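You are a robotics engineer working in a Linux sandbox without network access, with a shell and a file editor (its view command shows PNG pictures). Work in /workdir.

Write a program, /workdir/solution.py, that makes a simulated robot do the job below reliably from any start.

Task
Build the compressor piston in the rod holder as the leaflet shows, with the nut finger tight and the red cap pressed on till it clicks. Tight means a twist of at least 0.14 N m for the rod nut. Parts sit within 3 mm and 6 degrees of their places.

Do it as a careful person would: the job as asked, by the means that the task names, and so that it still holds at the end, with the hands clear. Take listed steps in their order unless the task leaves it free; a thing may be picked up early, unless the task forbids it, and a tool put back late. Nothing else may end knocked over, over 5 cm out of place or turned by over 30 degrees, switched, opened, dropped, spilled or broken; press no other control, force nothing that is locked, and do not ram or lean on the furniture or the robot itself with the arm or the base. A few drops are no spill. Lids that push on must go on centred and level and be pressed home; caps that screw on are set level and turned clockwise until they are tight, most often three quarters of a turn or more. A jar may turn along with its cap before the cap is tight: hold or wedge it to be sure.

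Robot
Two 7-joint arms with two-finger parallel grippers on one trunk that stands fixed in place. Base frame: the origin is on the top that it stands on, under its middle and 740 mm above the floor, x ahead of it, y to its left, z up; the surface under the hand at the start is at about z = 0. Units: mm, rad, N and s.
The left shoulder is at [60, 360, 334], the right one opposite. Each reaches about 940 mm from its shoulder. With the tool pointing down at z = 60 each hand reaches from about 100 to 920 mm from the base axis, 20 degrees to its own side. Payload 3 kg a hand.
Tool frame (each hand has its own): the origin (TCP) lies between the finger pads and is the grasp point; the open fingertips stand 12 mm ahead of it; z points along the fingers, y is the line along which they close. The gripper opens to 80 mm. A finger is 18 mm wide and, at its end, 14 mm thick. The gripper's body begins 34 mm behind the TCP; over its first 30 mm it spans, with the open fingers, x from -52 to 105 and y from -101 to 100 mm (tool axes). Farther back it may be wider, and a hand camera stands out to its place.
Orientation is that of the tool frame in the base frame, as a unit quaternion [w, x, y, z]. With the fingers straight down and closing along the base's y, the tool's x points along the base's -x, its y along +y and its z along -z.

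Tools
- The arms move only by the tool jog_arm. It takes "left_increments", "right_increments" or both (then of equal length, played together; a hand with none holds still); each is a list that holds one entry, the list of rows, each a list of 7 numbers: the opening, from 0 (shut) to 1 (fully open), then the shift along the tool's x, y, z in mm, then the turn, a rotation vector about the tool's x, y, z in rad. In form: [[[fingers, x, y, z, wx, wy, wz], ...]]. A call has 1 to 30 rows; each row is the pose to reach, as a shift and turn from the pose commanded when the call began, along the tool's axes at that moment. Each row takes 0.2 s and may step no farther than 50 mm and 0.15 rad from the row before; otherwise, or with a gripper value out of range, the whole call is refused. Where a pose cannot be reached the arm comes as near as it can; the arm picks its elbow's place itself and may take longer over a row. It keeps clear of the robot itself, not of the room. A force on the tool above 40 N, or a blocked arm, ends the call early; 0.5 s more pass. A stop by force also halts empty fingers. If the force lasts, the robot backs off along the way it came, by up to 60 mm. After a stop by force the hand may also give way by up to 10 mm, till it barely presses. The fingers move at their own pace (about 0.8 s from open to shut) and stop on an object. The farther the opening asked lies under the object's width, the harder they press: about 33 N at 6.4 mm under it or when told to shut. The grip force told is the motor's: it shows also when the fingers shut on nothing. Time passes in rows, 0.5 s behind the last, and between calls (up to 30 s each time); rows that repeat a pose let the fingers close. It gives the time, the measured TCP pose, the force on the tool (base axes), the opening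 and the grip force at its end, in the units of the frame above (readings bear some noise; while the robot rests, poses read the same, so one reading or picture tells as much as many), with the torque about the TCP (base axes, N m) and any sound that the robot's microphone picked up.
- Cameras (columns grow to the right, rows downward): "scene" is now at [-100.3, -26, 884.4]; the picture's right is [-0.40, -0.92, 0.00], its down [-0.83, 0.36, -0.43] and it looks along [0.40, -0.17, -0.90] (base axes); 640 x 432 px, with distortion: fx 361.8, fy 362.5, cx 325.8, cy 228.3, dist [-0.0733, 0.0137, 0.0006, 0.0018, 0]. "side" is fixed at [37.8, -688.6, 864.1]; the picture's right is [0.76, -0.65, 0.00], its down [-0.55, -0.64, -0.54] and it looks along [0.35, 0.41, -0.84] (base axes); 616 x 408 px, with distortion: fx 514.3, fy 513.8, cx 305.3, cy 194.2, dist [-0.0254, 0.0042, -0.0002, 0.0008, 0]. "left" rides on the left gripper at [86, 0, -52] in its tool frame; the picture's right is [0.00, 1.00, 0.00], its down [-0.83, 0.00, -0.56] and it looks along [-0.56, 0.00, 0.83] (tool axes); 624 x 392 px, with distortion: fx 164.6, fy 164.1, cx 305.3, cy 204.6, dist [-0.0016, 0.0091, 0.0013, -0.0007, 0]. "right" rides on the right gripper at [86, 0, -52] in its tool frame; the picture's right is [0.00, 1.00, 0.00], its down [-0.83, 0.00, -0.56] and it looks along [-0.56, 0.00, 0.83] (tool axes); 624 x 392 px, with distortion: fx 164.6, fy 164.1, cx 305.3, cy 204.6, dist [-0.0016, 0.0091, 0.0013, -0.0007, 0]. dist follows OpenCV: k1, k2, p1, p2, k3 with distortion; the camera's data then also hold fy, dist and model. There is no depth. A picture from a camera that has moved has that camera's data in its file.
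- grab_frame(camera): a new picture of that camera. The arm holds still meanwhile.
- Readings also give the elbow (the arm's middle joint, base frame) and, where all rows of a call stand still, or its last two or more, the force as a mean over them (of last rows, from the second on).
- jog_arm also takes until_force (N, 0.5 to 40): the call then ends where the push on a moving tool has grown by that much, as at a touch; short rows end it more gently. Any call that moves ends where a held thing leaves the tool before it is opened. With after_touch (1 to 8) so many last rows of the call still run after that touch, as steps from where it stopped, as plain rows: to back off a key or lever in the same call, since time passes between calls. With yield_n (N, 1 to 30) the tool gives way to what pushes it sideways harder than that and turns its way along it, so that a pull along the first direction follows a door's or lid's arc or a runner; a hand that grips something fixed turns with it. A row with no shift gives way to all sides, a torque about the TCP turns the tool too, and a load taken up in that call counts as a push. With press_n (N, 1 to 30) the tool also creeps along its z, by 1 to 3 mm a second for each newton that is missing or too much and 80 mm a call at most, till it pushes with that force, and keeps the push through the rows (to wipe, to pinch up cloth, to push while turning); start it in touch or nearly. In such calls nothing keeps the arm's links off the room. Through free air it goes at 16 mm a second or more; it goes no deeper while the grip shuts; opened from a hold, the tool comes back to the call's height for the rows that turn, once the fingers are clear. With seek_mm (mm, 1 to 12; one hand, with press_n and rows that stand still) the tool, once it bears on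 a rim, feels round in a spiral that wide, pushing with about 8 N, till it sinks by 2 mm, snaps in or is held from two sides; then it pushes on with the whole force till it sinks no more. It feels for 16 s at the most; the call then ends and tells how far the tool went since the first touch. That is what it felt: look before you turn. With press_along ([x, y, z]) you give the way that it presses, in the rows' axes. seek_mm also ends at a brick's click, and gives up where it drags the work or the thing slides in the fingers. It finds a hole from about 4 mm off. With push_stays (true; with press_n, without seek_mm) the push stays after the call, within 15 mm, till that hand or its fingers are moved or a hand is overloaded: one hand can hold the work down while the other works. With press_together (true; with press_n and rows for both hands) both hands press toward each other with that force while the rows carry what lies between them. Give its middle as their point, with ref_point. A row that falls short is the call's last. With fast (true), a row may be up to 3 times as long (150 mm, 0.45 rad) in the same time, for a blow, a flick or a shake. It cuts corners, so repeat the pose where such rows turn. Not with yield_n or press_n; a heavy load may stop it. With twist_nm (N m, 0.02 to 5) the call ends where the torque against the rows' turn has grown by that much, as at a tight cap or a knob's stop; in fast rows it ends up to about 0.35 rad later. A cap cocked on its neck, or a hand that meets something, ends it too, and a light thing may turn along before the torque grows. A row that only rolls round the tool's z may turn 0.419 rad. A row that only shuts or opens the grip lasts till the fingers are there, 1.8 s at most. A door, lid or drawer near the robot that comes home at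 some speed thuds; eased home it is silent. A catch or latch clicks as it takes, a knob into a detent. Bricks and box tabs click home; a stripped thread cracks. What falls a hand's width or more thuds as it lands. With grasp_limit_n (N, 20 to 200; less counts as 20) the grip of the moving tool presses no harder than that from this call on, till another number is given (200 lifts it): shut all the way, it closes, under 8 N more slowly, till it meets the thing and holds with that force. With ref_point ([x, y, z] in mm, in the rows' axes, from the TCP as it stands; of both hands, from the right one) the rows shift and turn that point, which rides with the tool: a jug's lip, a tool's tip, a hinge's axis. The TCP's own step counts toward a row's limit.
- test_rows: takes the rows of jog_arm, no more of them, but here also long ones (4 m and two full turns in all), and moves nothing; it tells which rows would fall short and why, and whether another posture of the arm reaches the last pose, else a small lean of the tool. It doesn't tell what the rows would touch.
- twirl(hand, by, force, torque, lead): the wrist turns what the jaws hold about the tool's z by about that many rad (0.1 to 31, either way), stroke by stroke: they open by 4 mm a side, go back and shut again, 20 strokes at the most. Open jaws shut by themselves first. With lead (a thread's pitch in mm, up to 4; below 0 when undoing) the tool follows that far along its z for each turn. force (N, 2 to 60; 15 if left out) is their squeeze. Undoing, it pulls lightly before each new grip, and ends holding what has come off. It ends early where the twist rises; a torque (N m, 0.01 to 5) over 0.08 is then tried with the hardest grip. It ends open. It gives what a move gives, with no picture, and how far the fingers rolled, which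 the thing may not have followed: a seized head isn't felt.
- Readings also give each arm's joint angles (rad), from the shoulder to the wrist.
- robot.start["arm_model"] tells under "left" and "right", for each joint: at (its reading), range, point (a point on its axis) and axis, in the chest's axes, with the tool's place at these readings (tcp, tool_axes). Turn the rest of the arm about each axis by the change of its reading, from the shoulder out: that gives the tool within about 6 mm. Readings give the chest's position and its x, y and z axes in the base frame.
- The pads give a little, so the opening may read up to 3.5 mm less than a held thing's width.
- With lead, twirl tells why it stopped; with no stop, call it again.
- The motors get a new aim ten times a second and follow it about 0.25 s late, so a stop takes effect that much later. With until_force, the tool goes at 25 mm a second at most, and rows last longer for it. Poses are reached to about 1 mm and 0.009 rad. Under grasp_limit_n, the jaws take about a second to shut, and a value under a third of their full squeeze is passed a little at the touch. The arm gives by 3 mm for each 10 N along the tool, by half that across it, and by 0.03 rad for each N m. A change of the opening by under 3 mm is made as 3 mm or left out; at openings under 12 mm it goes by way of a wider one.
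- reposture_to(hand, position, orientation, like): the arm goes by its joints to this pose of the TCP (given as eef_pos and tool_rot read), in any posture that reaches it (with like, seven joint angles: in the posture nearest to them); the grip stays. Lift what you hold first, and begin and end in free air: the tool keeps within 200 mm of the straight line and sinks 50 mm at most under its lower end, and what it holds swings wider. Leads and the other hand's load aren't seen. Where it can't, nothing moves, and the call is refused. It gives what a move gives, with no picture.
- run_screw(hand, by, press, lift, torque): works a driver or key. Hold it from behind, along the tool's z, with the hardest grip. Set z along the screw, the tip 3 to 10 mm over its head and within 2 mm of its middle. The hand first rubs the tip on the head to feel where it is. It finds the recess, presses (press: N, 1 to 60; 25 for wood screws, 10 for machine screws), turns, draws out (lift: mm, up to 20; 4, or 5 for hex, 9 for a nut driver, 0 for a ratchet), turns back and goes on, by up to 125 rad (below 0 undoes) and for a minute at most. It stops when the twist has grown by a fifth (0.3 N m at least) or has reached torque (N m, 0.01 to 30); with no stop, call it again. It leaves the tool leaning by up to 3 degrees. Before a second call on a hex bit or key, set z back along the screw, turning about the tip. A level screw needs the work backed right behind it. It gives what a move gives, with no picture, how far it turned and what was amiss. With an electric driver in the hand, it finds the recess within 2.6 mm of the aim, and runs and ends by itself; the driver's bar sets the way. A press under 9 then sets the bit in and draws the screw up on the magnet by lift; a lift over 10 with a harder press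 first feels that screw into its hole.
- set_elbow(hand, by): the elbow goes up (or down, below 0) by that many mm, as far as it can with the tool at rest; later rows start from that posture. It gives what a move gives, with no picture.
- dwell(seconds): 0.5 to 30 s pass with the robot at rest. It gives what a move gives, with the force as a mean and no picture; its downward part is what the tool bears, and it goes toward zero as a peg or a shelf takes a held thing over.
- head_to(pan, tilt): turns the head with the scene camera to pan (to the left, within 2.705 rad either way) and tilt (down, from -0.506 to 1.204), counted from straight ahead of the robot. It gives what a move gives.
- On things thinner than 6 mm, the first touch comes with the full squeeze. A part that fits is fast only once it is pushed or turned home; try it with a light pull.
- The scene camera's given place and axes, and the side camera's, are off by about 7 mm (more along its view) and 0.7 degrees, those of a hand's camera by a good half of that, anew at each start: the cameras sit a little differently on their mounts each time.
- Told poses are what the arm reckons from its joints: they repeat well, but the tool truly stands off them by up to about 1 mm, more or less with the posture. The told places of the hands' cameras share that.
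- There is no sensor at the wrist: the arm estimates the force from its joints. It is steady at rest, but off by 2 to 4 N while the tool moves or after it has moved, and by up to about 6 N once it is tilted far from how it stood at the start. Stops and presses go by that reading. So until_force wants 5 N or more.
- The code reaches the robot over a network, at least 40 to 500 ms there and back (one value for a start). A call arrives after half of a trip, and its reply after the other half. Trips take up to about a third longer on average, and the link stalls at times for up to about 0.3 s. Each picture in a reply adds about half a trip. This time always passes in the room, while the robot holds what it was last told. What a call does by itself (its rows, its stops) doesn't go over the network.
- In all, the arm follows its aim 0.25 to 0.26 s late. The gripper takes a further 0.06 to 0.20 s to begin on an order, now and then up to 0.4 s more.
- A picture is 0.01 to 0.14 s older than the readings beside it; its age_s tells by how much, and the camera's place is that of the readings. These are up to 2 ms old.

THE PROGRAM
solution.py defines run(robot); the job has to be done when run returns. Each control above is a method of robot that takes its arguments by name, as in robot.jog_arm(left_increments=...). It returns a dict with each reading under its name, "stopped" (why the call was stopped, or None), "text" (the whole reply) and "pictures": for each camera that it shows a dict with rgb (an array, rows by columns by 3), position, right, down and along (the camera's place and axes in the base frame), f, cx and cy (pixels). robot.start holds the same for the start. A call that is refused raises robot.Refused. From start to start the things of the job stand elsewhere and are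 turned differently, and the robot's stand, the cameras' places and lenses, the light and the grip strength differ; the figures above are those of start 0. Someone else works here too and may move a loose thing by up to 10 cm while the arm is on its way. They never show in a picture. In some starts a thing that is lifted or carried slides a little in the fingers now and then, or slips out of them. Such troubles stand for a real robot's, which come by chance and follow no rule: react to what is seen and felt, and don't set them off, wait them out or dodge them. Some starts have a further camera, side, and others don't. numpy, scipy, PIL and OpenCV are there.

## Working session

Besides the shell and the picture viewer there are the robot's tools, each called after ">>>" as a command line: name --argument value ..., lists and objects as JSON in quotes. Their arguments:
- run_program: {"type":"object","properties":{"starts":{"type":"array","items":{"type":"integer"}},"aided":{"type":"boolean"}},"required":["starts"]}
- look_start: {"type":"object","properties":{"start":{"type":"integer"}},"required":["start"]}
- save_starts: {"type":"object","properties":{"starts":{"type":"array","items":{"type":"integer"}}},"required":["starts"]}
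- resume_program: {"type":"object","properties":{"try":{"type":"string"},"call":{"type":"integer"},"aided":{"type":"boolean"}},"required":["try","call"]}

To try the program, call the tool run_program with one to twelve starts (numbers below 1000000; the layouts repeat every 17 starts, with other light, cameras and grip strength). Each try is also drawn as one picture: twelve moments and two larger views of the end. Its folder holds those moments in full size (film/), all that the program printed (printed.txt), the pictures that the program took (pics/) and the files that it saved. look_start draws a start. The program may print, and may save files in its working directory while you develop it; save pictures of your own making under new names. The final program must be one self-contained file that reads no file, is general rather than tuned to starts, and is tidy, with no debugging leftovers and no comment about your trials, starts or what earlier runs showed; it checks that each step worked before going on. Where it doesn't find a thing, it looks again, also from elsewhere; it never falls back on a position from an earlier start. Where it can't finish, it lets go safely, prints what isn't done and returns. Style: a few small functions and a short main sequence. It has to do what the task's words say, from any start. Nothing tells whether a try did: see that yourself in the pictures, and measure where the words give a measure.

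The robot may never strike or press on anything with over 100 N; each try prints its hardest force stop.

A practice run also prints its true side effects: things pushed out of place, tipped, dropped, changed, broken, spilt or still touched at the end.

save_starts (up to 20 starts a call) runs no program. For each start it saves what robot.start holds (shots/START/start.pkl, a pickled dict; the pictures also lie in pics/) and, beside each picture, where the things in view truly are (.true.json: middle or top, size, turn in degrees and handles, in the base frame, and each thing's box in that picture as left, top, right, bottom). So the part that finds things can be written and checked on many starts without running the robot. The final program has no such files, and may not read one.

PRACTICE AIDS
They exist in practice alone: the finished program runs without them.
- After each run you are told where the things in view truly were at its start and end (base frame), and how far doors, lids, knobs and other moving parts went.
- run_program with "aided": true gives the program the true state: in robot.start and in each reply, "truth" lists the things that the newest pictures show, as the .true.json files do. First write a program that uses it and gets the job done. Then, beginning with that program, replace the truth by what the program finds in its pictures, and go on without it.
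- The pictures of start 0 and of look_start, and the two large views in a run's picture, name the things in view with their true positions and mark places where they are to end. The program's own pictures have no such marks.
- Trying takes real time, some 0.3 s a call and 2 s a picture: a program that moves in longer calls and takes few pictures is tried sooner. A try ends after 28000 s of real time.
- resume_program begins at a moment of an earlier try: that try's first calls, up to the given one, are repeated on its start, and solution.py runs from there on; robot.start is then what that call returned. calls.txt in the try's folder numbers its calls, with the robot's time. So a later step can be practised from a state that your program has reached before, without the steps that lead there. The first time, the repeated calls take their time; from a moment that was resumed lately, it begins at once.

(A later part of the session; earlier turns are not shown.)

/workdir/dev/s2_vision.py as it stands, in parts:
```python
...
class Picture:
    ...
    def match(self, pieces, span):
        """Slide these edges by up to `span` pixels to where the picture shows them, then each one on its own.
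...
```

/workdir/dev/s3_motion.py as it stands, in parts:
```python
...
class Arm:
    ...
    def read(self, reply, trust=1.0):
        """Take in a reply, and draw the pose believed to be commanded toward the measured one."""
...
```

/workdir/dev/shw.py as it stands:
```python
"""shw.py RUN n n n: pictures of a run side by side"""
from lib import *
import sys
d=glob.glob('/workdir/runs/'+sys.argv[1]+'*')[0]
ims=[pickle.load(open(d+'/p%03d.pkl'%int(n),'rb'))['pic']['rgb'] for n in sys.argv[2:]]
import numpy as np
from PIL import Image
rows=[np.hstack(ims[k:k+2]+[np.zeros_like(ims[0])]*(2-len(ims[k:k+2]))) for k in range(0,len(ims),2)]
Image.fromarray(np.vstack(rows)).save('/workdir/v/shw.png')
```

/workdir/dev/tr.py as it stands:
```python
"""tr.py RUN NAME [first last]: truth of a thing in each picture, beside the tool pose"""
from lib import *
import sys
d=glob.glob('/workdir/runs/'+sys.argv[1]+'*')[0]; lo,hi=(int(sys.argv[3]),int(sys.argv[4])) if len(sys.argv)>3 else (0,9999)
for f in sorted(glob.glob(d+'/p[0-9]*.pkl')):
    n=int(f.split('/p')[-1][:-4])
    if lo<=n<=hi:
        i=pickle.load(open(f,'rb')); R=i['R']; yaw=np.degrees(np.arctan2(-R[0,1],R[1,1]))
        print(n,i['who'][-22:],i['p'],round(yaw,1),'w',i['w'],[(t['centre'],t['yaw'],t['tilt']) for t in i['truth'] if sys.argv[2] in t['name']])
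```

>>> run_program --starts '[60,61,63,69,71,73]' --aided true

```text
start 60: the program ran to its end; ended at 220 s after 125 calls; force stops 0; side effects: none; picture: runs/028_start60/film.png
truly, at the start (base frame, mm): piston rod middle [520.0, 476.0, 103.0], turned -105.0 degrees; bottom plate middle [278.0, 261.0, 10.0], turned -96.0 degrees; rider band middle [257.0, -71.0, 6.0], turned -63.0 degrees; ring carrier middle [177.0, 213.0, 7.0], turned -91.0 degrees; scraper ring middle [361.0, 0.0, 4.0], turned -109.0 degrees; ring carrier middle [210.0, 396.0, 7.0], turned -83.0 degrees; sealing ring middle [206.0, 131.0, 4.0], turned -70.0 degrees; ring carrier middle [150.0, 504.0, 7.0], turned -64.0 degrees; sealing ring middle [210.0, 39.0, 4.0], turned -117.0 degrees; band carrier middle [362.0, 334.0, 9.0], turned -64.0 degrees; rider band middle [404.0, -102.0, 6.0], turned -100.0 degrees; dowel pin middle [507.0, 428.0, 21.0], turned -105.0 degrees; dowel pin middle [499.0, 399.0, 21.0], turned -105.0 degrees; top plate middle [331.0, 431.0, 5.0], turned -73.0 degrees; rod washer middle [491.0, 368.0, 20.0], turned -105.0 degrees; rod nut middle [407.0, 132.0, 6.0], turned -66.0 degrees
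truly, at the end (base frame, mm): piston rod middle [360.0, 220.0, 103.0], turned -91.0 degrees; bottom plate middle [320.0, 87.0, 10.0], turned -112.0 degrees; rider band middle [257.0, -71.0, 6.0], turned -63.0 degrees; ring carrier middle [177.0, 213.0, 7.0], turned -91.0 degrees; scraper ring middle [361.0, 0.0, 4.0], turned -109.0 degrees; ring carrier middle [210.0, 396.0, 7.0], turned -83.0 degrees; sealing ring middle [206.0, 131.0, 4.0], turned -70.0 degrees; ring carrier middle [150.0, 504.0, 7.0], turned -64.0 degrees; sealing ring middle [210.0, 39.0, 4.0], turned -117.0 degrees; band carrier middle [362.0, 334.0, 9.0], turned -64.0 degrees; rider band middle [404.0, -102.0, 6.0], turned -100.0 degrees; top plate middle [331.0, 431.0, 5.0], turned -73.0 degrees; rod washer middle [491.0, 368.0, 20.0], turned -105.0 degrees; rod nut middle [407.0, 132.0, 6.0], turned -66.0 degrees; thread cap middle [284.0, 207.0, 7.0], turned -89.0 degrees
bottom plate: it had to be moved out of a tight spot
bottom plate: the arm stopped: it fell short
Stopped: the arm stopped: it fell short. Not built in: bottom plate, rider band, ring carrier, scraper ring, ring carrier, sealing ring, ring carrier, sealing ring, band carrier, rider band, dowel pin, dowel pin, top plate, washer, nut, cap.
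robot time 220.1 calls 125 cpu 13

start 61: the program ran to its end; ended at 1066 s after 498 calls; force stops 0; side effects: none; picture: runs/028_start61/film.png
truly, at the start (base frame, mm): piston rod middle [504.0, 354.0, 103.0], turned -99.0 degrees; bottom plate middle [356.0, 344.0, 10.0], turned -64.0 degrees; rider band middle [146.0, -23.0, 6.0], turned -124.0 degrees; ring carrier middle [233.0, 335.0, 7.0], turned -71.0 degrees; scraper ring middle [335.0, 39.0, 4.0], turned -80.0 degrees; ring carrier middle [261.0, 429.0, 7.0], turned -85.0 degrees; sealing ring middle [248.0, 219.0, 4.0], turned -78.0 degrees; ring carrier middle [169.0, 505.0, 7.0], turned -67.0 degrees; sealing ring middle [256.0, 46.0, 4.0], turned -97.0 degrees; band carrier middle [431.0, 448.0, 9.0], turned -69.0 degrees; rider band middle [258.0, -102.0, 6.0], turned -74.0 degrees; dowel pin middle [496.0, 305.0, 21.0], turned -99.0 degrees; dowel pin middle [491.0, 275.0, 21.0], turned -99.0 degrees; top plate middle [277.0, 530.0, 5.0], turned -68.0 degrees; rod washer middle [486.0, 244.0, 20.0], turned -99.0 degrees; rod nut middle [249.0, 109.0, 6.0], turned -79.0 degrees
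truly, at the end (base frame, mm): piston rod middle [360.0, 220.0, 103.0], turned -90.0 degrees; bottom plate middle [360.0, 220.0, 90.0], turned -94.0 degrees; rider band middle [360.0, 220.0, 94.0], turned -94.0 degrees; ring carrier middle [360.0, 220.0, 133.0], turned -114.0 degrees; scraper ring middle [361.0, 220.0, 109.0], turned -79.0 degrees; ring carrier middle [360.0, 220.0, 107.0], turned -115.0 degrees; sealing ring middle [360.0, 220.0, 122.0], turned 11.0 degrees; ring carrier middle [360.0, 220.0, 120.0], turned -143.0 degrees; sealing ring middle [361.0, 220.0, 136.0], turned -68.0 degrees; band carrier middle [360.0, 220.0, 149.0], turned -90.0 degrees; rider band middle [361.0, 220.0, 151.0], turned -44.0 degrees; dowel pin middle [360.0, 204.0, 155.0], turned 65.0 degrees; dowel pin middle [360.0, 237.0, 156.0], turned -126.0 degrees; top plate middle [360.0, 220.0, 162.0], turned -91.0 degrees; rod washer middle [360.0, 220.0, 169.0], turned -160.0 degrees; rod nut middle [360.0, 220.0, 177.0], turned -65.0 degrees
ring carrier: the arm stopped: stopped in row 6 (left hand): the held thing left the tool; the commanded pose is now the measured one
The piston is built.
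robot time 1065.5 calls 498 cpu 30

start 63: the program ran to its end; ended at 1162 s after 542 calls; force stops 0; side effects: none; picture: runs/028_start63/film.png
truly, at the start (base frame, mm): piston rod middle [416.0, 442.0, 103.0], turned -69.0 degrees; bottom plate middle [258.0, 259.0, 10.0], turned -64.0 degrees; rider band middle [150.0, -8.0, 6.0], turned -97.0 degrees; ring carrier middle [170.0, 260.0, 7.0], turned -77.0 degrees; scraper ring middle [381.0, -2.0, 4.0], turned -130.0 degrees; ring carrier middle [185.0, 430.0, 7.0], turned -104.0 degrees; sealing ring middle [225.0, 135.0, 4.0], turned -92.0 degrees; ring carrier middle [217.0, 531.0, 7.0], turned -83.0 degrees; sealing ring middle [255.0, 9.0, 4.0], turned -87.0 degrees; band carrier middle [318.0, 375.0, 9.0], turned -79.0 degrees; rider band middle [341.0, -111.0, 6.0], turned -106.0 degrees; dowel pin middle [434.0, 395.0, 21.0], turned -69.0 degrees; dowel pin middle [445.0, 367.0, 21.0], turned -69.0 degrees; top plate middle [314.0, 493.0, 5.0], turned -63.0 degrees; rod washer middle [457.0, 337.0, 20.0], turned -69.0 degrees; rod nut middle [469.0, 231.0, 6.0], turned -64.0 degrees
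truly, at the end (base frame, mm): piston rod middle [360.0, 220.0, 103.0], turned -90.0 degrees; bottom plate middle [360.0, 220.0, 90.0], turned -65.0 degrees; rider band middle [360.0, 220.0, 94.0], turned -68.0 degrees; ring carrier middle [360.0, 220.0, 120.0], turned -62.0 degrees; scraper ring middle [360.0, 220.0, 109.0], turned -25.0 degrees; ring carrier middle [360.0, 220.0, 133.0], turned -134.0 degrees; sealing ring middle [360.0, 220.0, 122.0], turned -32.0 degrees; ring carrier middle [360.0, 220.0, 107.0], turned -159.0 degrees; sealing ring middle [360.0, 220.0, 136.0], turned -58.0 degrees; band carrier middle [360.0, 220.0, 149.0], turned -90.0 degrees; rider band middle [360.0, 220.0, 151.0], turned -32.0 degrees; dowel pin middle [360.0, 203.0, 156.0], turned 51.0 degrees; dowel pin middle [360.0, 236.0, 156.0], turned -141.0 degrees; top plate middle [360.0, 220.0, 162.0], turned -91.0 degrees; rod washer middle [360.0, 219.0, 169.0], turned -64.0 degrees; rod nut middle [360.0, 220.0, 177.0], turned -125.0 degrees
bottom plate: it had to be moved out of a tight spot
band carrier: the arm stopped: stopped in row 6 (left hand): the held thing left the tool; the commanded pose is now the measured one
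The piston is built.
robot time 1162.2 calls 542 cpu 35

start 69: the program ran to its end; ended at 1146 s after 552 calls; force stops 0; side effects: none; picture: runs/028_start69/film.png
truly, at the start (base frame, mm): piston rod middle [481.0, 404.0, 103.0], turned -61.0 degrees; bottom plate middle [251.0, 248.0, 10.0], turned -88.0 degrees; rider band middle [142.0, -72.0, 6.0], turned -95.0 degrees; ring carrier middle [291.0, 350.0, 7.0], turned -61.0 degrees; scraper ring middle [406.0, 19.0, 4.0], turned -87.0 degrees; ring carrier middle [303.0, 433.0, 7.0], turned -93.0 degrees; sealing ring middle [203.0, 141.0, 4.0], turned -66.0 degrees; ring carrier middle [212.0, 501.0, 7.0], turned -78.0 degrees; sealing ring middle [231.0, 21.0, 4.0], turned -83.0 degrees; band carrier middle [384.0, 335.0, 9.0], turned -99.0 degrees; rider band middle [350.0, -76.0, 6.0], turned -99.0 degrees; dowel pin middle [505.0, 360.0, 21.0], turned -61.0 degrees; dowel pin middle [519.0, 334.0, 21.0], turned -61.0 degrees; top plate middle [306.0, 511.0, 5.0], turned -95.0 degrees; rod washer middle [534.0, 306.0, 20.0], turned -61.0 degrees; rod nut middle [357.0, 138.0, 6.0], turned -88.0 degrees
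truly, at the end (base frame, mm): piston rod middle [360.0, 220.0, 103.0], turned -90.0 degrees; bottom plate middle [360.0, 220.0, 90.0], turned 2.0 degrees; rider band middle [142.0, -72.0, 6.0], turned -95.0 degrees; ring carrier middle [360.0, 220.0, 107.0], turned -91.0 degrees; scraper ring middle [360.0, 221.0, 109.0], turned 4.0 degrees; ring carrier middle [360.0, 220.0, 120.0], turned -138.0 degrees; sealing ring middle [360.0, 221.0, 123.0], turned -33.0 degrees; ring carrier middle [360.0, 220.0, 134.0], turned -142.0 degrees; sealing ring middle [438.0, 217.0, 4.0], turned -52.0 degrees; band carrier middle [384.0, 335.0, 9.0], turned -99.0 degrees; rider band middle [360.0, 220.0, 94.0], turned -39.0 degrees; top plate middle [306.0, 511.0, 5.0], turned -95.0 degrees; rod washer middle [534.0, 306.0, 20.0], turned -61.0 degrees; rod nut middle [357.0, 138.0, 6.0], turned -88.0 degrees; thread cap middle [412.0, 95.0, 7.0], turned -102.0 degrees; setting block middle [505.0, 358.0, 18.0], turned -61.0 degrees
sealing ring: the arm stopped: stopped in row 10 (left hand): the held thing left the tool; the commanded pose is now the measured one
sealing ring: neither hand can get at it
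sealing ring: neither hand can get at it
sealing ring: neither hand can get at it
sealing ring: neither hand can get at it
sealing ring: neither hand can get at it
sealing ring: neither hand can get at it
sealing ring: neither hand can get at it
sealing ring: neither hand can get at it
sealing ring: neither hand can get at it
Stopped: the sealing ring could not be seated. Not built in: sealing ring, band carrier, rider band, dowel pin, dowel pin, top plate, washer, nut, cap.
robot time 1146.1 calls 552 cpu 83

start 71: the program ran to its end; ended at 110 s after 56 calls; force stops 0; side effects: none; picture: runs/028_start71/film.png
truly, at the start (base frame, mm): piston rod middle [573.0, 342.0, 103.0], turned -112.0 degrees; bottom plate middle [429.0, 334.0, 10.0], turned -94.0 degrees; rider band middle [176.0, -87.0, 6.0], turned -86.0 degrees; ring carrier middle [213.0, 223.0, 7.0], turned -100.0 degrees; scraper ring middle [355.0, 27.0, 4.0], turned -103.0 degrees; ring carrier middle [278.0, 309.0, 7.0], turned -56.0 degrees; sealing ring middle [207.0, 143.0, 4.0], turned -79.0 degrees; ring carrier middle [202.0, 545.0, 7.0], turned -105.0 degrees; sealing ring middle [211.0, 11.0, 4.0], turned -109.0 degrees; band carrier middle [350.0, 423.0, 9.0], turned -116.0 degrees; rider band middle [259.0, -76.0, 6.0], turned -86.0 degrees; dowel pin middle [554.0, 296.0, 21.0], turned -112.0 degrees; dowel pin middle [543.0, 268.0, 21.0], turned -112.0 degrees; top plate middle [463.0, 513.0, 5.0], turned -80.0 degrees; rod washer middle [531.0, 238.0, 20.0], turned -112.0 degrees; rod nut middle [393.0, 136.0, 6.0], turned -87.0 degrees
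truly, at the end (base frame, mm): piston rod middle [573.0, 342.0, 103.0], turned -112.0 degrees; bottom plate middle [429.0, 334.0, 10.0], turned -94.0 degrees; rider band middle [176.0, -87.0, 6.0], turned -86.0 degrees; ring carrier middle [213.0, 223.0, 7.0], turned -100.0 degrees; scraper ring middle [355.0, 27.0, 4.0], turned -103.0 degrees; ring carrier middle [278.0, 309.0, 7.0], turned -56.0 degrees; sealing ring middle [207.0, 143.0, 4.0], turned -79.0 degrees; ring carrier middle [202.0, 545.0, 7.0], turned -105.0 degrees; sealing ring middle [211.0, 11.0, 4.0], turned -109.0 degrees; band carrier middle [350.0, 423.0, 9.0], turned -116.0 degrees; rider band middle [259.0, -76.0, 6.0], turned -86.0 degrees; dowel pin middle [554.0, 296.0, 21.0], turned -112.0 degrees; dowel pin middle [543.0, 268.0, 21.0], turned -112.0 degrees; top plate middle [463.0, 513.0, 5.0], turned -80.0 degrees; rod washer middle [531.0, 238.0, 20.0], turned -112.0 degrees; rod nut middle [393.0, 136.0, 6.0], turned -87.0 degrees
Stopped: the arm stopped: it fell short. Not built in: rod, bottom plate, rider band, ring carrier, scraper ring, ring carrier, sealing ring, ring carrier, sealing ring, band carrier, rider band, dowel pin, dowel pin, top plate, washer, nut, cap.
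robot time 109.7 calls 56 cpu 8

start 73: the program ran to its end; ended at 1021 s after 482 calls; force stops 0; side effects: none; picture: runs/028_start73/film.png
truly, at the start (base frame, mm): piston rod middle [518.0, 31.0, 103.0], turned -98.0 degrees; bottom plate middle [218.0, -186.0, 10.0], turned -116.0 degrees; rider band middle [234.0, -510.0, 6.0], turned -72.0 degrees; ring carrier middle [186.0, -47.0, 7.0], turned -87.0 degrees; scraper ring middle [335.0, -392.0, 4.0], turned -62.0 degrees; ring carrier middle [248.0, 27.0, 7.0], turned -96.0 degrees; sealing ring middle [215.0, -302.0, 4.0], turned -79.0 degrees; ring carrier middle [213.0, 122.0, 7.0], turned -97.0 degrees; sealing ring middle [213.0, -426.0, 4.0], turned -96.0 degrees; band carrier middle [324.0, 33.0, 9.0], turned -100.0 degrees; rider band middle [414.0, -497.0, 6.0], turned -123.0 degrees; dowel pin middle [512.0, -19.0, 21.0], turned -98.0 degrees; dowel pin middle [508.0, -48.0, 21.0], turned -98.0 degrees; top plate middle [407.0, 136.0, 5.0], turned -114.0 degrees; rod washer middle [504.0, -80.0, 20.0], turned -98.0 degrees; rod nut middle [388.0, -272.0, 6.0], turned -89.0 degrees
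truly, at the end (base frame, mm): piston rod middle [360.0, -180.0, 103.0], turned -90.0 degrees; bottom plate middle [360.0, -180.0, 90.0], turned -162.0 degrees; rider band middle [360.0, -180.0, 151.0], turned -13.0 degrees; ring carrier middle [360.0, -180.0, 107.0], turned -89.0 degrees; scraper ring middle [360.0, -180.0, 109.0], turned -31.0 degrees; ring carrier middle [360.0, -180.0, 120.0], turned -128.0 degrees; sealing ring middle [360.0, -180.0, 122.0], turned -80.0 degrees; ring carrier middle [360.0, -180.0, 133.0], turned -114.0 degrees; sealing ring middle [361.0, -180.0, 136.0], turned -51.0 degrees; band carrier middle [360.0, -180.0, 149.0], turned -93.0 degrees; rider band middle [360.0, -180.0, 94.0], turned 28.0 degrees; top plate middle [360.0, -180.0, 162.0], turned 87.0 degrees; rod washer middle [361.0, -180.0, 169.0], turned -118.0 degrees; rod nut middle [360.0, -180.0, 177.0], turned -115.0 degrees; thread cap middle [360.0, -180.0, 193.0], turned -66.0 degrees; leaflet middle [581.0, -380.0, 133.0], turned -95.0 degrees
The piston is built.
robot time 1021.4 calls 482 cpu 29
```

```bash
cd /workdir; tail -12 runs/028_start60/log.txt | cut -c1-400; echo; tail -8 runs/028_start71/log.txt | cut -c1-400; for s in 61 63 69 73; do echo == $s; dev/lg 028_start$s "STEP rod" | grep -E "STEP|lower|gauge|goal|pat|TROUBLE|align" | awk '/^STEP/{printf "\n%s %s:", $2,$3; next} {$1=substr($1,1,1); printf " %s", $0}' | sed 's/\[0.0, 0.0, 0.0\] //g; s/ F//g' | cut -c1-250; done
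```

```text
116 jog_arm r build_in/deliver/pick/set_down/let_go/leave/go t 199.7 p [393.8, 198.0, 254.8] w 66.1 F [1.3, 0.0, 0.4] q [0.66, 0.41, 0.42, 1.75, -0.19, 1.02, -0.68]  
TROUBLE it had to be moved out of a tight spot
117 jog_arm r build_in/recover/let_go/grip t 200.6 p [393.8, 198.0, 254.9] w 66.1 F [1.2, -0.1, 0.2] q [0.66, 0.41, 0.42, 1.75, -0.19, 1.02, -0.68]  
119 jog_arm r build_in/is_seated/approach/go t 204.9 p [362.6, 220.0, 255.0] w 39.1 F [1.4, -1.3, 1.8] q [0.78, 0.83, 0.27, 1.06, 0.28, 1.81, 0.75]  
120 jog_arm r build_in/is_seated/touch_down t 209.9 p [362.4, 220.1, 144.2] w 39.1 F [1.7, -1.7, 2.3] q [0.79, 0.94, 0.25, 1.15, 0.26, 1.62, 0.68] {'until_force': 8} 
121 jog_arm r build_in/is_seated/touch_down t 214.4 p [362.7, 219.9, 107.0] w 39.1 F [1.4, -0.3, 3.0] q [0.8, 1.0, 0.25, 1.14, 0.25, 1.58, 0.66] {'until_force': 8} 
  pat -7.96 None 
122 jog_arm r build_in/is_seated/leave/rise/go t 216.0 p [363.0, 219.5, 254.7] w 39.1 F [0.8, -0.2, 1.1] q [0.78, 0.83, 0.28, 1.06, 0.28, 1.8, 0.76]  
123 jog_arm r build_in/deliver/pick/claim/overview/work_with/park/rise/go t 217.4 p [362.4, 220.5, 384.5] w 39.1 F [0.8, -1.7, 0.6] q [0.82, 0.96, 0.32, 0.51, 0.3, 2.19, 0.93]  right hand out of reach, approached as far as the arm can: row 4 (row 4: the arm is stretched; short by 10.0 mm and 0.0 rad)
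TROUBLE the arm stopped: it fell short
124 jog_arm r build_in/recover/let_go/grip t 218.8 p [362.7, 219.2, 384.2] w 66.1 F [0.8, -1.6, 0.3] q [0.82, 0.95, 0.32, 0.53, 0.3, 2.18, 0.93]  
125 jog_arm r build_in/is_seated/approach/go_home/rise/go t 220.1 p [361.9, 219.3, 387.0] w 39.1 F [0.6, -1.5, 0.3] q [0.82, 0.96, 0.32, 0.52, 0.3, 2.19, 0.93]  right hand out of reach, approached as far as the arm can: row 1 (row 1: the arm is stretched; short by 13.0 mm and 0.0 rad)

48 jog_arm r survey/calibrate/view/approach/go t 95.2 p [419.9, 159.0, 164.0] w 79.9 F [-2.0, 0.1, 1.4] q [0.67, 0.4, 0.33, 2.11, 1.4, 0.29, 1.2]  
49 PIC survey/calibrate/view/look
50 jog_arm r survey/calibrate/view/approach/leave/rise/go t 97.7 p [418.9, 159.7, 254.9] w 79.9 F [-0.3, 0.8, 0.7] q [0.7, 0.2, 0.27, 2.16, 1.12, 0.38, 1.54]  
52 jog_arm r survey/calibrate/view/approach/go t 101.7 p [399.5, 179.8, 254.3] w 79.9 F [-1.7, -2.2, 2.1] q [0.62, 0.64, 0.29, 1.41, 0.4, 1.55, 0.88]  
53 jog_arm r survey/calibrate/view/approach/go t 105.4 p [387.3, 192.0, 74.0] w 79.9 F [-1.0, -2.1, 0.4] q [0.87, 1.21, 0.25, 0.81, -0.06, 1.84, 0.27]  
54 PIC survey/calibrate/view/look
55 jog_arm r survey/calibrate/view/approach/leave/go t 108.4 p [387.2, 191.9, 254.9] w 79.9 F [0.2, -3.2, -1.1] q [0.91, 1.16, 0.26, 0.44, -0.04, 2.26, 0.31]  
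56 jog_arm r survey/calibrate/view/approach/go_home/rise/go t 109.7 p [386.7, 191.3, 257.9] w 79.9 F [0.3, -2.7, -0.3] q [0.91, 1.14, 0.27, 0.46, -0.04, 2.25, 0.31]  right hand out of reach, approached as far as the arm can: row 1 (row 1: the arm is stretched; short by 34.0 mm and 0.0 rad)
== 61

rod 0: g 0.4 l [0.51, -0.39, 0.1] p 0.3
bottom plate: l [1.06, -0.22, -1.04] p 0.04
rider band: l [-0.08, -0.33, -0.14] p 0.14
ring carrier: l [0.98, -0.15, -0.14] p 0.24
scraper ring: l [1.05, -0.26, -0.04] p 0.34
ring carrier: T the arm stopped: the held thing left the tool p -7.56 None l [0.58, 0.51, 3.96] p 0.04
sealing ring: l [0.39, 0.12, 0.46] p 0.24
ring carrier: l [-0.37, 0.57, 0.46] p -0.26
sealing ring: l [0.37, -0.37, 0.06] p -0.16
band carrier: l [-0.06, 0.01, -0.04] p 0.64
rider band: l [0.4, -0.29, -0.04] p 0.14
dowel pin: g [-0.17, 0.12, 0.0, 0.0, 0.0] 0.52 l [0.5, -0.45, -0.4] p 0.9
dowel pin: g [0.0, 0.21, 0.0, 0.01, 0.0] 0.44 l [0.84, -0.07, 0.2] p 0.8
top plate: l [0.99, -0.09, 0.06] a -0.01 p 0.44
washer 0: l [1.31, -0.09, -0.15] p 0.74
nut 0: l [0.48, 0.1, -0.41] p 0.24
cap 0: l [1.17, -0.24, 1.09] p -0.56 None snap
== 63

rod 0: g -0.3 l [0.77, -0.15, -0.1] p 0.8
bottom plate: T it had to be moved out of a tight spot p -8.26 None l [0.86, -0.12, -0.54] p 0.74
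rider band: l [0.87, 0.16, -0.54] p 0.64
ring carrier: l [0.41, -0.15, -0.34] p 0.54
scraper ring: l [0.4, -0.53, 0.16] p 0.84
ring carrier: l [0.45, -0.45, 0.26] p 0.44
sealing ring: l [0.27, 0.29, 0.76] p 0.64
ring carrier: l [0.6, -0.0, -0.15] p 0.24
sealing ring: l [1.02, 0.06, -0.44] p 0.44
band carrier: T the arm stopped: the held thing left the tool p -7.86 None l [0.41, -0.57, 0.46] p 0.94
rider band: l [0.75, 0.34, 0.36] p 0.84
dowel pin: g [-0.15, -0.43, 0.0, 0.02, 0.0] 0.49 l [0.93, -0.1, 0.3] p 1.5
dowel pin: g [-0.0, 0.3, 0.0, 0.02, 0.0] 0.54 l [0.96, -0.87, -0.1] p 1.3
top plate: l [-0.02, -0.05, 0.66] a -0.03 p 1.14
washer 0: l [0.28, -0.65, 0.35] p 1.04
nut 0: l [0.64, 0.25, -0.71] p 0.64
cap 0: l [0.87, -1.0, 0.11] p 0.24
== 69

rod 0: g -0.4 l [0.48, -0.11, 30.6] l [1.8, 0.0, 0.0] [0.58, -0.11, 30.5] l [0.9, 1.56, 0.0] [0.18, 0.03, 30.6] l [-0.9, 1.56, 0.0] [0.28, -0.07, 31.0] l [-1.8, 0.0, 0.0] [0.08, -0.21, 30.8] l [-0.9, -1.56, 0.0] [0.08, -0.05, 31.0] l [0.9, -1.56, 0.0
bottom plate: l [0.97, -0.43, -0.84] p 0.54
rider band: l [0.79, -0.7, 0.16] p 0.14
ring carrier: l [0.36, -0.01, 0.36] p 0.44
scraper ring: l [-0.09, 0.66, 0.36] p 0.04
ring carrier: l [0.32, 0.1, -0.04] p -0.26
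sealing ring: l [0.44, 0.15, 0.66] p 0.24
ring carrier: l [0.09, -0.28, 2.66] p -0.46
sealing ring: T the arm stopped: the held thing left the tool p -7.66 None thud T neither hand can get at it p -7.86 None thud T neither hand can get at it p -8.06 None thud T neither hand can get at it p -7.66 None thud T neither hand can get at it 
== 73

rod 0: g -0.3 l [0.12, 0.49, 0.1] p 0.6
bottom plate: l [0.3, 0.22, 0.06] p 0.84
rider band: l [0.3, -0.04, -0.04] p 0.24
ring carrier: l [0.19, 0.21, -0.34] p 0.24
scraper ring: l [0.38, 0.55, 0.16] p 0.34
ring carrier: l [0.08, -0.51, -0.24] p 0.34
sealing ring: l [0.04, -0.13, -0.24] p 0.24
ring carrier: l [0.77, 0.0, -0.54] p 0.14
sealing ring: l [0.91, 0.21, -0.44] p 0.24
band carrier: l [-0.19, 0.36, -0.04] p 0.84
rider band: l [0.72, 0.22, 0.56] p 0.44
dowel pin: g [0.0, -0.57, 0.0, -0.02, 0.0] 0.68 l [1.12, 0.59, 0.2] p 1.4
dowel pin: g [-0.0, 0.05, 0.0, -0.03, 0.0] 0.61 l [0.4, 0.27, 0.2] p 1.2
top plate: l [0.84, 0.45, -0.74] a 0.03 p 0.64
washer 0: l [1.2, 0.75, 0.15] p 0.84
nut 0: l [0.84, 0.4, -0.31] p 0.34
cap 0: l [1.01, 0.79, 1.39] p 0.04
```

```bash
cd /workdir; cat > dev/slips.py <<'E'
import glob,re,sys
for f in sorted(glob.glob('/workdir/runs/0[2-9]*/log.txt')+glob.glob('/workdir/runs/1*/log.txt')):
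    L=open(f).read().split('\n'); n=0; tg=0; step=''
    for l in L:
        if l.startswith('STEP'): n+=1; step=l[5:]
        m=re.match(r'(\d+) jog_arm \w (\S+) t ([\d.]+) p (\[.*?\])',l)
        if m and m[2].endswith('pick/grip'): tg=float(m[3])
        if m and 'left the tool' in l: print(f.split('/')[-2],n,step,'call',m[1],m[2][-28:],'dt %.1f'%(float(m[3])-tg),m[4])
E
python dev/slips.py; grep -h "lower/touch_down" runs/028_start6[139]/log.txt | grep -v stopped | cut -c1-110 | head -20; grep -h "^holder" runs/028_start6[139]/log.txt; grep -E "held|lower|gauge" runs/028_start69/log.txt | grep -v "^[0-9]" | head -16 | cut -c1-70
```

```text
81 jog_arm l build_in/deliver/place/lower/touch_down t 141.9 p [360.0, 220.7, 193.2] w 11.4 F [-0.3, 0.1, -2.3
82 jog_arm l build_in/deliver/place/lower/touch_down t 145.3 p [360.3, 220.4, 166.5] w 11.7 F [-1.0, -0.5, -2.
104 jog_arm l build_in/deliver/place/lower/touch_down t 183.3 p [360.7, 220.3, 198.8] w 45.1 F [1.3, -0.9, -1.
105 jog_arm l build_in/deliver/place/lower/touch_down t 187.9 p [360.8, 220.4, 149.9] w 45.1 F [0.8, -1.1, -1.
106 jog_arm l build_in/deliver/place/lower/touch_down t 192.6 p [362.1, 220.0, 105.5] w 45.1 F [-0.1, -1.6, -0
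128 jog_arm l build_in/deliver/place/lower/touch_down t 233.7 p [361.6, 219.9, 193.2] w 54.8 F [0.2, -2.4, -1.
129 jog_arm l build_in/deliver/place/lower/touch_down t 238.1 p [361.6, 219.7, 145.6] w 54.8 F [0.7, -2.1, -0.
130 jog_arm l build_in/deliver/place/lower/touch_down t 242.5 p [361.9, 219.8, 105.4] w 54.8 F [0.5, -1.3, -0.
152 jog_arm l build_in/deliver/place/lower/touch_down t 282.5 p [361.4, 220.6, 202.3] w 40.9 F [1.2, -1.1, -0.
153 jog_arm l build_in/deliver/place/lower/touch_down t 286.8 p [361.3, 220.0, 157.4] w 40.9 F [1.9, -0.3, -1.
154 jog_arm l build_in/deliver/place/lower/touch_down t 290.7 p [362.4, 220.1, 121.4] w 40.9 F [0.5, -0.8, 0.0
176 jog_arm l build_in/deliver/place/lower/touch_down t 329.1 p [361.8, 220.0, 200.3] w 55.0 F [1.1, -1.5, -0.
177 jog_arm l build_in/deliver/place/lower/touch_down t 333.2 p [361.7, 220.3, 157.4] w 55.0 F [1.4, -0.8, 0.2
178 jog_arm l build_in/deliver/place/lower/touch_down t 337.2 p [362.4, 220.1, 121.5] w 55.0 F [0.6, -0.5, 0.4
227 jog_arm l build_in/deliver/place/lower/touch_down t 421.5 p [361.2, 219.3, 207.2] w 40.9 F [1.2, -1.7, -2.
228 jog_arm l build_in/deliver/place/lower/touch_down t 425.3 p [361.7, 219.6, 166.9] w 40.7 F [0.8, -1.6, -0.
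229 jog_arm l build_in/deliver/place/lower/touch_down t 428.7 p [361.6, 220.4, 139.0] w 40.7 F [1.4, -1.8, -2.
252 jog_arm l build_in/deliver/place/lower/touch_down t 472.4 p [361.0, 220.5, 184.5] w 55.0 F [0.7, -1.7, -1.
253 jog_arm l build_in/deliver/place/lower/touch_down t 477.5 p [361.4, 220.1, 135.5] w 55.0 F [0.3, -1.6, -0.
275 jog_arm l build_in/deliver/place/lower/touch_down t 518.5 p [361.5, 219.9, 194.9] w 40.7 F [0.7, -0.3, -1.
holder [360.59, 219.84, 0.0, -1.57, 0.0] 0.49
holder [360.87, 220.19, 0.0, -1.58, 0.0] 0.47
holder [360.53, 219.44, 0.0, -1.57, 0.0] 0.46
holder [360.21, 219.62, 0.0, -1.57, 0.0] 0.48
holder [360.5, 220.16, 0.0, -1.57, 0.0] 0.48
holder [360.79, 220.96, 0.0, -1.57, 0.0] 0.49
  gauge -0.4
  held [-0.03, -0.05, -1.31, 0.0, 0.0] 0.47
  lower [0.0, 0.0, 0.0] [0.48, -0.11, 30.6] stopped in row 15 (left ha
  lower [1.8, 0.0, 0.0] [0.58, -0.11, 30.5] stopped in row 8 (left han
  lower [0.9, 1.56, 0.0] [0.18, 0.03, 30.6] stopped in row 8 (left han
  lower [-0.9, 1.56, 0.0] [0.28, -0.07, 31.0] stopped in row 8 (left h
  lower [-1.8, 0.0, 0.0] [0.08, -0.21, 30.8] stopped in row 8 (left ha
  lower [-0.9, -1.56, 0.0] [0.08, -0.05, 31.0] stopped in row 8 (left 
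  lower [0.9, -1.56, 0.0] [-0.42, 0.25, 31.1] stopped in row 8 (left h
  lower [0.0, 0.0, 0.05] [0.28, -0.21, 31.1] stopped in row 8 (left ha
  lower [0.0, 0.0, -0.05] [0.58, 0.09, -0.2] stopped in row 13 (left h
  held [1.84, 0.49, -0.36, 0.0, 0.0] 0.5
  lower [0.0, 0.0, 0.0] [0.97, -0.43, -0.84] stopped in row 20 (left h
  held [0.94, -0.11, -0.92, 0.0, 0.0] 0.61
  lower [0.0, 0.0, 0.0] [0.79, -0.7, 0.16] stopped in row 18 (left han
  held [0.6, 0.35, -1.11, 0.0, 0.0] 0.63
```

View /workdir/runs/028_start69/film.png

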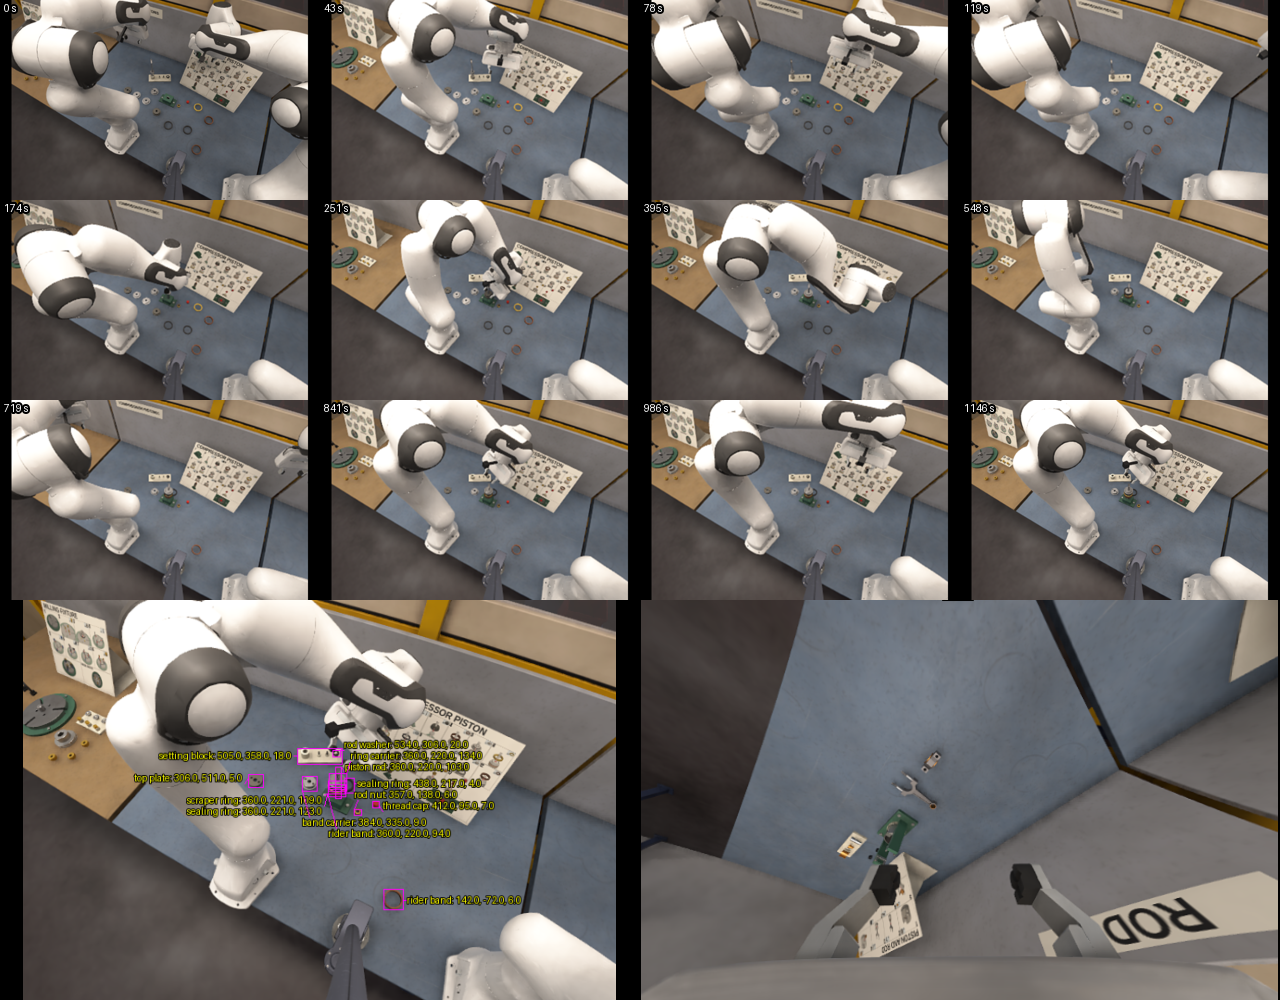

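```bash
cd /workdir; cat > dev/slips.py <<'E'
import glob,re,sys
for f in sorted(glob.glob('/workdir/runs/0[2-9]*/log.txt')+glob.glob('/workdir/runs/1*/log.txt')):
    L=open(f).read().split('\n'); n=0; tg=0; step=''
    for l in L:
        if l.startswith('STEP'): n+=1; step=l[5:]
        k=re.match(r'(\d+) jog_arm \w (\S+) t ([\d.]+) p (\[.*?\])',l)
        if k: m=k
        if k and m[2].endswith('pick/grip'): tg=float(m[3])
        if l.startswith('TROUBLE') and 'left the tool' in l: print(f.split('/')[-2],n,step,'call',m[1],m[2][-28:],'dt %.1f'%(float(m[3])-tg),m[4])
        if l.startswith('TROUBLE') and 'not where' in l: print(f.split('/')[-2],n,step,'MOVED')
E
python dev/slips.py; grep -E "^  held" runs/028_start{61,63,69,73}/log.txt | cut -c11-80 | awk -F'[][,]' '{ if ($2*$2>4 || $5*$5>0.003) print }'
```

```text
023_start52 12 dowel pin 145 MOVED
024_start51 4 ring carrier 100 MOVED
024_start53 11 rider band 145 call 272 pick/go dt 1.6 [206.1, -77.8, 54.7]
024_start54 4 ring carrier 100 call 108 place/approach/leave/go dt 3.7 [201.4, 545.9, 202.8]
024_start54 13 dowel pin 145 call 346 place/approach/go dt 7.1 [478.0, 144.4, 254.1]
025_start56 8 ring carrier 0 127 MOVED
025_start57 6 ring carrier 0 113.5 call 135 pick/go dt 1.8 [232.9, 570.3, 64.2]
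025_start58 17 cap 0 186 call 395 place/go dt 51.6 [397.0, 156.7, 223.4]
025_start59 8 ring carrier 0 127 MOVED
028_start61 6 ring carrier 0 113.5 call 194 build_in/deliver/pick/go dt 1.6 [233.5, 334.6, 64.3]
028_start63 10 band carrier 0 140 call 333 build_in/deliver/pick/go dt 2.0 [319.5, 374.9, 65.7]
028_start69 9 sealing ring 0 132 call 283 in/deliver/place/approach/go dt 7.6 [429.2, 201.8, 232.4]
tart61/log.txt:  held [3.55, 0.11, -4.79, 0.0, 0.0] 0.52
tart73/log.txt:  held [2.34, -0.5, -4.63, 0.0, 0.0] 0.5
```

```bash
cd /workdir; dev/py dev/tr.py 025_start58 "thread cap" 390 420 | head -4; dev/py dev/tr.py 024_start54 "dowel" 340 360 | head -4;  dev/py dev/tr.py 024_start54 "ring carrier" 100 120 | head -4; dev/py dev/tr.py 028_start61 "ring carrier" 190 205 | head -4; dev/py dev/tr.py 028_start63 "band carrier" 325 345; dev/py dev/tr.py 028_start69 "sealing" 275 295; sed -n '/^279 /,/^285 /p' runs/028_start69/log.txt | cut -c1-200; sed -n '/^193 /,/^195 /p' runs/028_start61/log.txt | cut -c1-200
```

```text
396 look [397.  156.7 223.4] -59.7 w 0.0 []
401 overview/view/look [362.7 520.3 350.9] 0.2 w 35.9 []
404 overview/view/look [363.  309.9 352.2] 0.2 w 35.9 []
407 overview/view/look [362.4  99.7 351.9] 0.2 w 35.9 []
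340 pick/spot/look [544.9 271.9  35.5] -134.8 w 19.8 [([361.0, 204.0, 156.0], -66.0, 0), ([542.0, 269.0, 21.0], -112.0, 0)]
350 aim/overview/view/look [443.  369.7 351.9] 0.1 w 19.8 [([361.0, 204.0, 156.0], -66.0, 0), ([479.0, 86.0, 3.0], -14.0, 90)]
353 aim/overview/view/look [442.6 159.8 352.3] 0.1 w 19.8 [([361.0, 204.0, 156.0], -66.0, 0), ([479.0, 86.0, 3.0], -14.0, 90)]
356 aim/overview/view/look [442.7 -50.  352.5] 0.1 w 19.8 [([361.0, 204.0, 156.0], -66.0, 0), ([479.0, 86.0, 3.0], -14.0, 90)]
101 pick/spot/look [203.  546.3  63.5] 44.9 w 65.9 [([213.0, 223.0, 7.0], -100.0, 0), ([278.0, 309.0, 7.0], -56.0, 0), ([202.0, 545.0, 7.0], -105.0, 0)]
104 pick/spot/look [201.5 545.9  21.2] 44.9 w 65.9 [([213.0, 223.0, 7.0], -100.0, 0), ([278.0, 309.0, 7.0], -56.0, 0), ([202.0, 545.0, 7.0], -105.0, 0)]
113 pick/spot/look [276.1 308.9  63.6] 60.1 w 65.9 [([213.0, 223.0, 7.0], -100.0, 0), ([278.0, 309.0, 7.0], -56.0, 0), ([197.0, 551.0, 7.0], -105.0, 0)]
116 pick/spot/look [276.9 309.5  21.3] 60.0 w 65.9 [([213.0, 223.0, 7.0], -100.0, 0), ([278.0, 309.0, 7.0], -56.0, 0), ([197.0, 551.0, 7.0], -105.0, 0)]
191 deliver/pick/spot/look [233.9 335.   21.3] 29.8 w 66.0 [([233.0, 335.0, 7.0], -71.0, 0), ([360.0, 220.0, 107.0], -115.0, 0), ([169.0, 505.0, 7.0], -67.0, 0)]
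205 aim/overview/view/look [363.  502.  351.7] -0.1 w 35.2 [([233.0, 333.0, 7.0], -68.0, 0), ([360.0, 220.0, 107.0], -115.0, 0), ([169.0, 505.0, 7.0], -67.0, 0)]
327 deliver/pick/spot/look [319.  374.4  65.2] -0.3 w 65.9 [([318.0, 375.0, 9.0], -79.0, 0)]
330 deliver/pick/spot/look [319.2 374.7  23.3] -0.0 w 65.9 [([318.0, 375.0, 9.0], -79.0, 0)]
344 aim/overview/view/look [443.  360.4 351.1] -0.1 w 38.9 [([319.0, 375.0, 9.0], -80.0, 0)]
277 deliver/pick/spot/look [231.4  21.2  16.6] -45.3 w 71.8 [([360.0, 221.0, 123.0], -33.0, 0), ([231.0, 21.0, 4.0], -83.0, 0)]
294 aim/overview/view/look [362.4 503.2 352.5] -0.0 w 48.8 [([360.0, 221.0, 123.0], -33.0, 0), ([438.0, 217.0, 4.0], -52.0, 0)]
279 jog_arm l build_in/deliver/pick/grip t 597.0 p [231.9, 20.8, 16.5] w 55.1 F [1.5, 0.1, 0.6] q [0.59, 0.6, 0.41, 2.24, -0.08, 1.06, 0.3]  
  width 55.1
280 jog_arm l build_in/deliver/pick/go t 599.1 p [231.7, 20.7, 58.5] w 55.1 F [-0.3, -1.8, -0.3] q [0.57, 0.48, 0.44, 2.27, -0.04, 1.13, 0.29]  
281 jog_arm l build_in/deliver/place/approach/leave/go t 601.4 p [232.4, 21.8, 254.9] w 55.1 F [-0.3, 0.8, 0.1] q [0.5, 0.04, 0.52, 2.22, 0.13, 1.59, 0.19]  
283 jog_arm l build_in/deliver/place/approach/go t 604.6 p [429.2, 201.8, 232.4] w 5.6 F [0.3, -0.7, 0.3] q [0.18, 0.15, 0.2, 2.14, 0.05, 1.57, 0.1]  heard: thud
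TROUBLE the arm stopped: stopped in row 10 (left hand): the held thing left the tool; the commanded pose is now the measured one
284 jog_arm l build_in/recover/grip t 605.9 p [429.4, 201.8, 232.2] w 0.0 F [0.9, -0.7, 1.0] q [0.18, 0.15, 0.2, 2.14, 0.05, 1.57, 0.1]  
285 jog_arm l build_in/recover/let_go/grip t 607.1 p [429.3, 201.8, 232.0] w 71.6 F [0.6, -0.9, 1.6] q [0.18, 0.15, 0.2, 2.14, 0.05, 1.57, 0.1]  
193 jog_arm l build_in/deliver/pick/grip t 362.8 p [234.4, 335.0, 22.5] w 40.9 F [-1.4, -1.0, 3.5] q [0.0, 0.24, -0.04, 2.91, 0.51, 0.72, -0.02]  
  width 40.9
194 jog_arm l build_in/deliver/pick/go t 364.4 p [233.5, 334.6, 64.3] w 15.4 F [-0.4, -0.9, -2.0] q [0.0, 0.04, -0.07, 2.96, 0.4, 0.84, 0.08]  
TROUBLE the arm stopped: stopped in row 6 (left hand): the held thing left the tool; the commanded pose is now the measured one
195 jog_arm l build_in/recover/grip t 365.5 p [233.4, 334.5, 64.0] w 0.0 F [-0.3, -1.6, -2.1] q [0.0, 0.04, -0.07, 2.96, 0.4, 0.84, 0.08]  
```

```bash
cd /workdir; dev/py dev/tr.py 025_start58 "thread cap" 385 500 | cut -c1-150; sed -n '/^388 /,/^398 /p' runs/025_start58/log.txt | cut -c1-220; dev/py dev/shw.py 025_start58 396 404 407 401
```

```text
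387 place/aim/look [396.8 156.4 221.2] -60.1 w 17.9 []
396 look [397.  156.7 223.4] -59.7 w 0.0 []
401 overview/view/look [362.7 520.3 350.9] 0.2 w 35.9 []
404 overview/view/look [363.  309.9 352.2] 0.2 w 35.9 []
407 overview/view/look [362.4  99.7 351.9] 0.2 w 35.9 []
410 aim/overview/view/look [443.3 380.4 351.3] 0.1 w 35.9 []
413 aim/overview/view/look [442.5 169.5 352.1] 0.1 w 35.9 []
416 aim/overview/view/look [442.8 -40.5 351.9] 0.1 w 35.9 []
419 aim/overview/view/look [404.2 450.3 350.6] -0.1 w 35.9 []
422 aim/overview/view/look [402.8 239.9 351.7] -0.1 w 35.9 []
425 aim/overview/view/look [402.4  29.5 351.9] -0.2 w 35.9 []
428 aim/overview/view/look [363.2 520.4 352. ] -0.2 w 35.9 []
431 aim/overview/view/look [363.3 310.2 351.4] -0.0 w 35.9 []
434 aim/overview/view/look [363.3  99.7 352. ] -0.0 w 35.9 []
435 look [363.3  99.7 352. ] -0.0 w 35.9 []
439 overview/view/look [443.1 380.5 351.1] -0.0 w 35.9 []
442 overview/view/look [442.7 169.8 351.6] -0.0 w 35.9 []
445 overview/view/look [443.  -40.2 352.2] -0.0 w 35.9 []
448 aim/overview/view/look [402.7 449.6 350.6] -0.0 w 35.9 []
451 aim/overview/view/look [402.8 240.2 352. ] -0.1 w 35.9 []
454 aim/overview/view/look [402.8  30.2 352.2] -0.1 w 35.9 []
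457 aim/overview/view/look [362.3 520.3 351.1] -0.1 w 35.9 []
460 aim/overview/view/look [363.1 309.6 351. ] -0.0 w 35.9 []
463 aim/overview/view/look [363.   99.8 351.9] 0.0 w 35.9 []
466 aim/overview/view/look [442.8 380.4 351.8] 0.0 w 35.9 []
469 aim/overview/view/look [443.  170.  351.8] 0.0 w 35.9 []
472 aim/overview/view/look [443.6 -39.8 351.8] 0.1 w 35.9 []
473 look [443.6 -39.8 351.8] 0.1 w 35.9 []
477 overview/view/look [402.9 450.2 352.1] -0.0 w 35.9 []
480 overview/view/look [403.3 239.7 351.8] -0.0 w 35.9 []
483 overview/view/look [403.   29.8 351.9] -0.0 w 35.9 []
388 jog_arm l place/go t 857.7 p [362.1, 216.4, 215.8] w 17.9 F [-0.4, -1.8, -0.7] q [0.25, 0.03, 0.38, 2.38, -0.32, 1.53, -0.26]  hardest press of base, trunk or arm so far: 45 N
389 jog_arm l place/lower t 859.2 p [362.1, 216.3, 203.6] w 17.9 F [-2.2, -1.7, -4.8] q [0.25, 0.06, 0.38, 2.39, -0.33, 1.51, -0.25] {'until_force': 8} heard: snap | hardest press of base, trunk or arm so far: 45 N
  lower [-0.14, -0.09, 7.26] stopped in row 4 (left hand): the force on the tool changed by as much as was asked; the commanded pose now lies on the row's line, as far along as the tool got
390 jog_arm l place/lower/feel t 876.5 p [363.9, 216.1, 203.6] w 17.9 F [-3.3, 0.0, 7.7] q [0.26, 0.06, 0.38, 2.38, -0.33, 1.51, -0.26] {'press_n': 6, 'seek_mm': 3, 'press_along': [-0.75, -0.0, 0.66]} the left tool went 
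  felt [1.66, -0.29, 7.26]
391 jog_arm l place/lower t 877.7 p [363.9, 215.6, 203.6] w 17.9 F [-3.4, -0.5, 0.7] q [0.25, 0.06, 0.37, 2.38, -0.32, 1.51, -0.25] {'until_force': 8} hardest press of base, trunk or arm so far: 45 N
  lower [1.66, -0.79, 7.26] stopped in row 2 (left hand): the force on the tool changed by as much as was asked; the commanded pose now lies on the row's line, as far along as the tool got
392 jog_arm l place/lower/feel t 895.0 p [361.4, 216.4, 203.6] w 17.9 F [-1.2, -1.0, 2.1] q [0.26, 0.05, 0.37, 2.39, -0.33, 1.51, -0.26] {'press_n': 6, 'seek_mm': 3, 'press_along': [-0.75, 0.0, 0.66]} the left tool went 
  felt [-0.84, 0.01, 7.26]
393 jog_arm l place/lower t 896.1 p [361.9, 216.8, 203.7] w 17.9 F [-2.6, -1.7, 0.3] q [0.26, 0.06, 0.37, 2.39, -0.32, 1.51, -0.25] {'until_force': 8} hardest press of base, trunk or arm so far: 45 N
  lower [-0.34, 0.41, 7.36] stopped in row 2 (left hand): the force on the tool changed by as much as was asked; the commanded pose now lies on the row's line, as far along as the tool got
394 jog_arm l place/go t 897.5 p [361.7, 217.1, 213.3] w 17.9 F [-1.7, -0.8, -8.9] q [0.26, 0.04, 0.37, 2.38, -0.31, 1.53, -0.26]  hardest press of base, trunk or arm so far: 45 N
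395 jog_arm l place/go t 898.6 p [397.0, 156.7, 223.4] w 0.0 F [0.1, 0.2, -0.6] q [0.3, 0.2, 0.4, 2.14, -0.31, 1.64, -0.2]  hardest press of base, trunk or arm so far: 45 N
TROUBLE the arm stopped: stopped in row 3 (left hand): the held thing left the tool; the commanded pose is now the measured one
396 PIC look
397 jog_arm l grip t 900.1 p [397.1, 156.7, 223.4] w 35.9 F [-1.8, -2.0, 0.4] q [0.3, 0.2, 0.4, 2.14, -0.31, 1.64, -0.2]  hardest press of base, trunk or arm so far: 45 N
398 jog_arm l overview/view/approach/leave/rise/go t 901.2 p [396.7, 157.1, 255.0] w 35.9 F [-1.3, -1.0, -1.0] q [0.3, 0.14, 0.4, 2.12, -0.3, 1.7, -0.23]  hardest press of base, trunk or arm so far: 45 N
```

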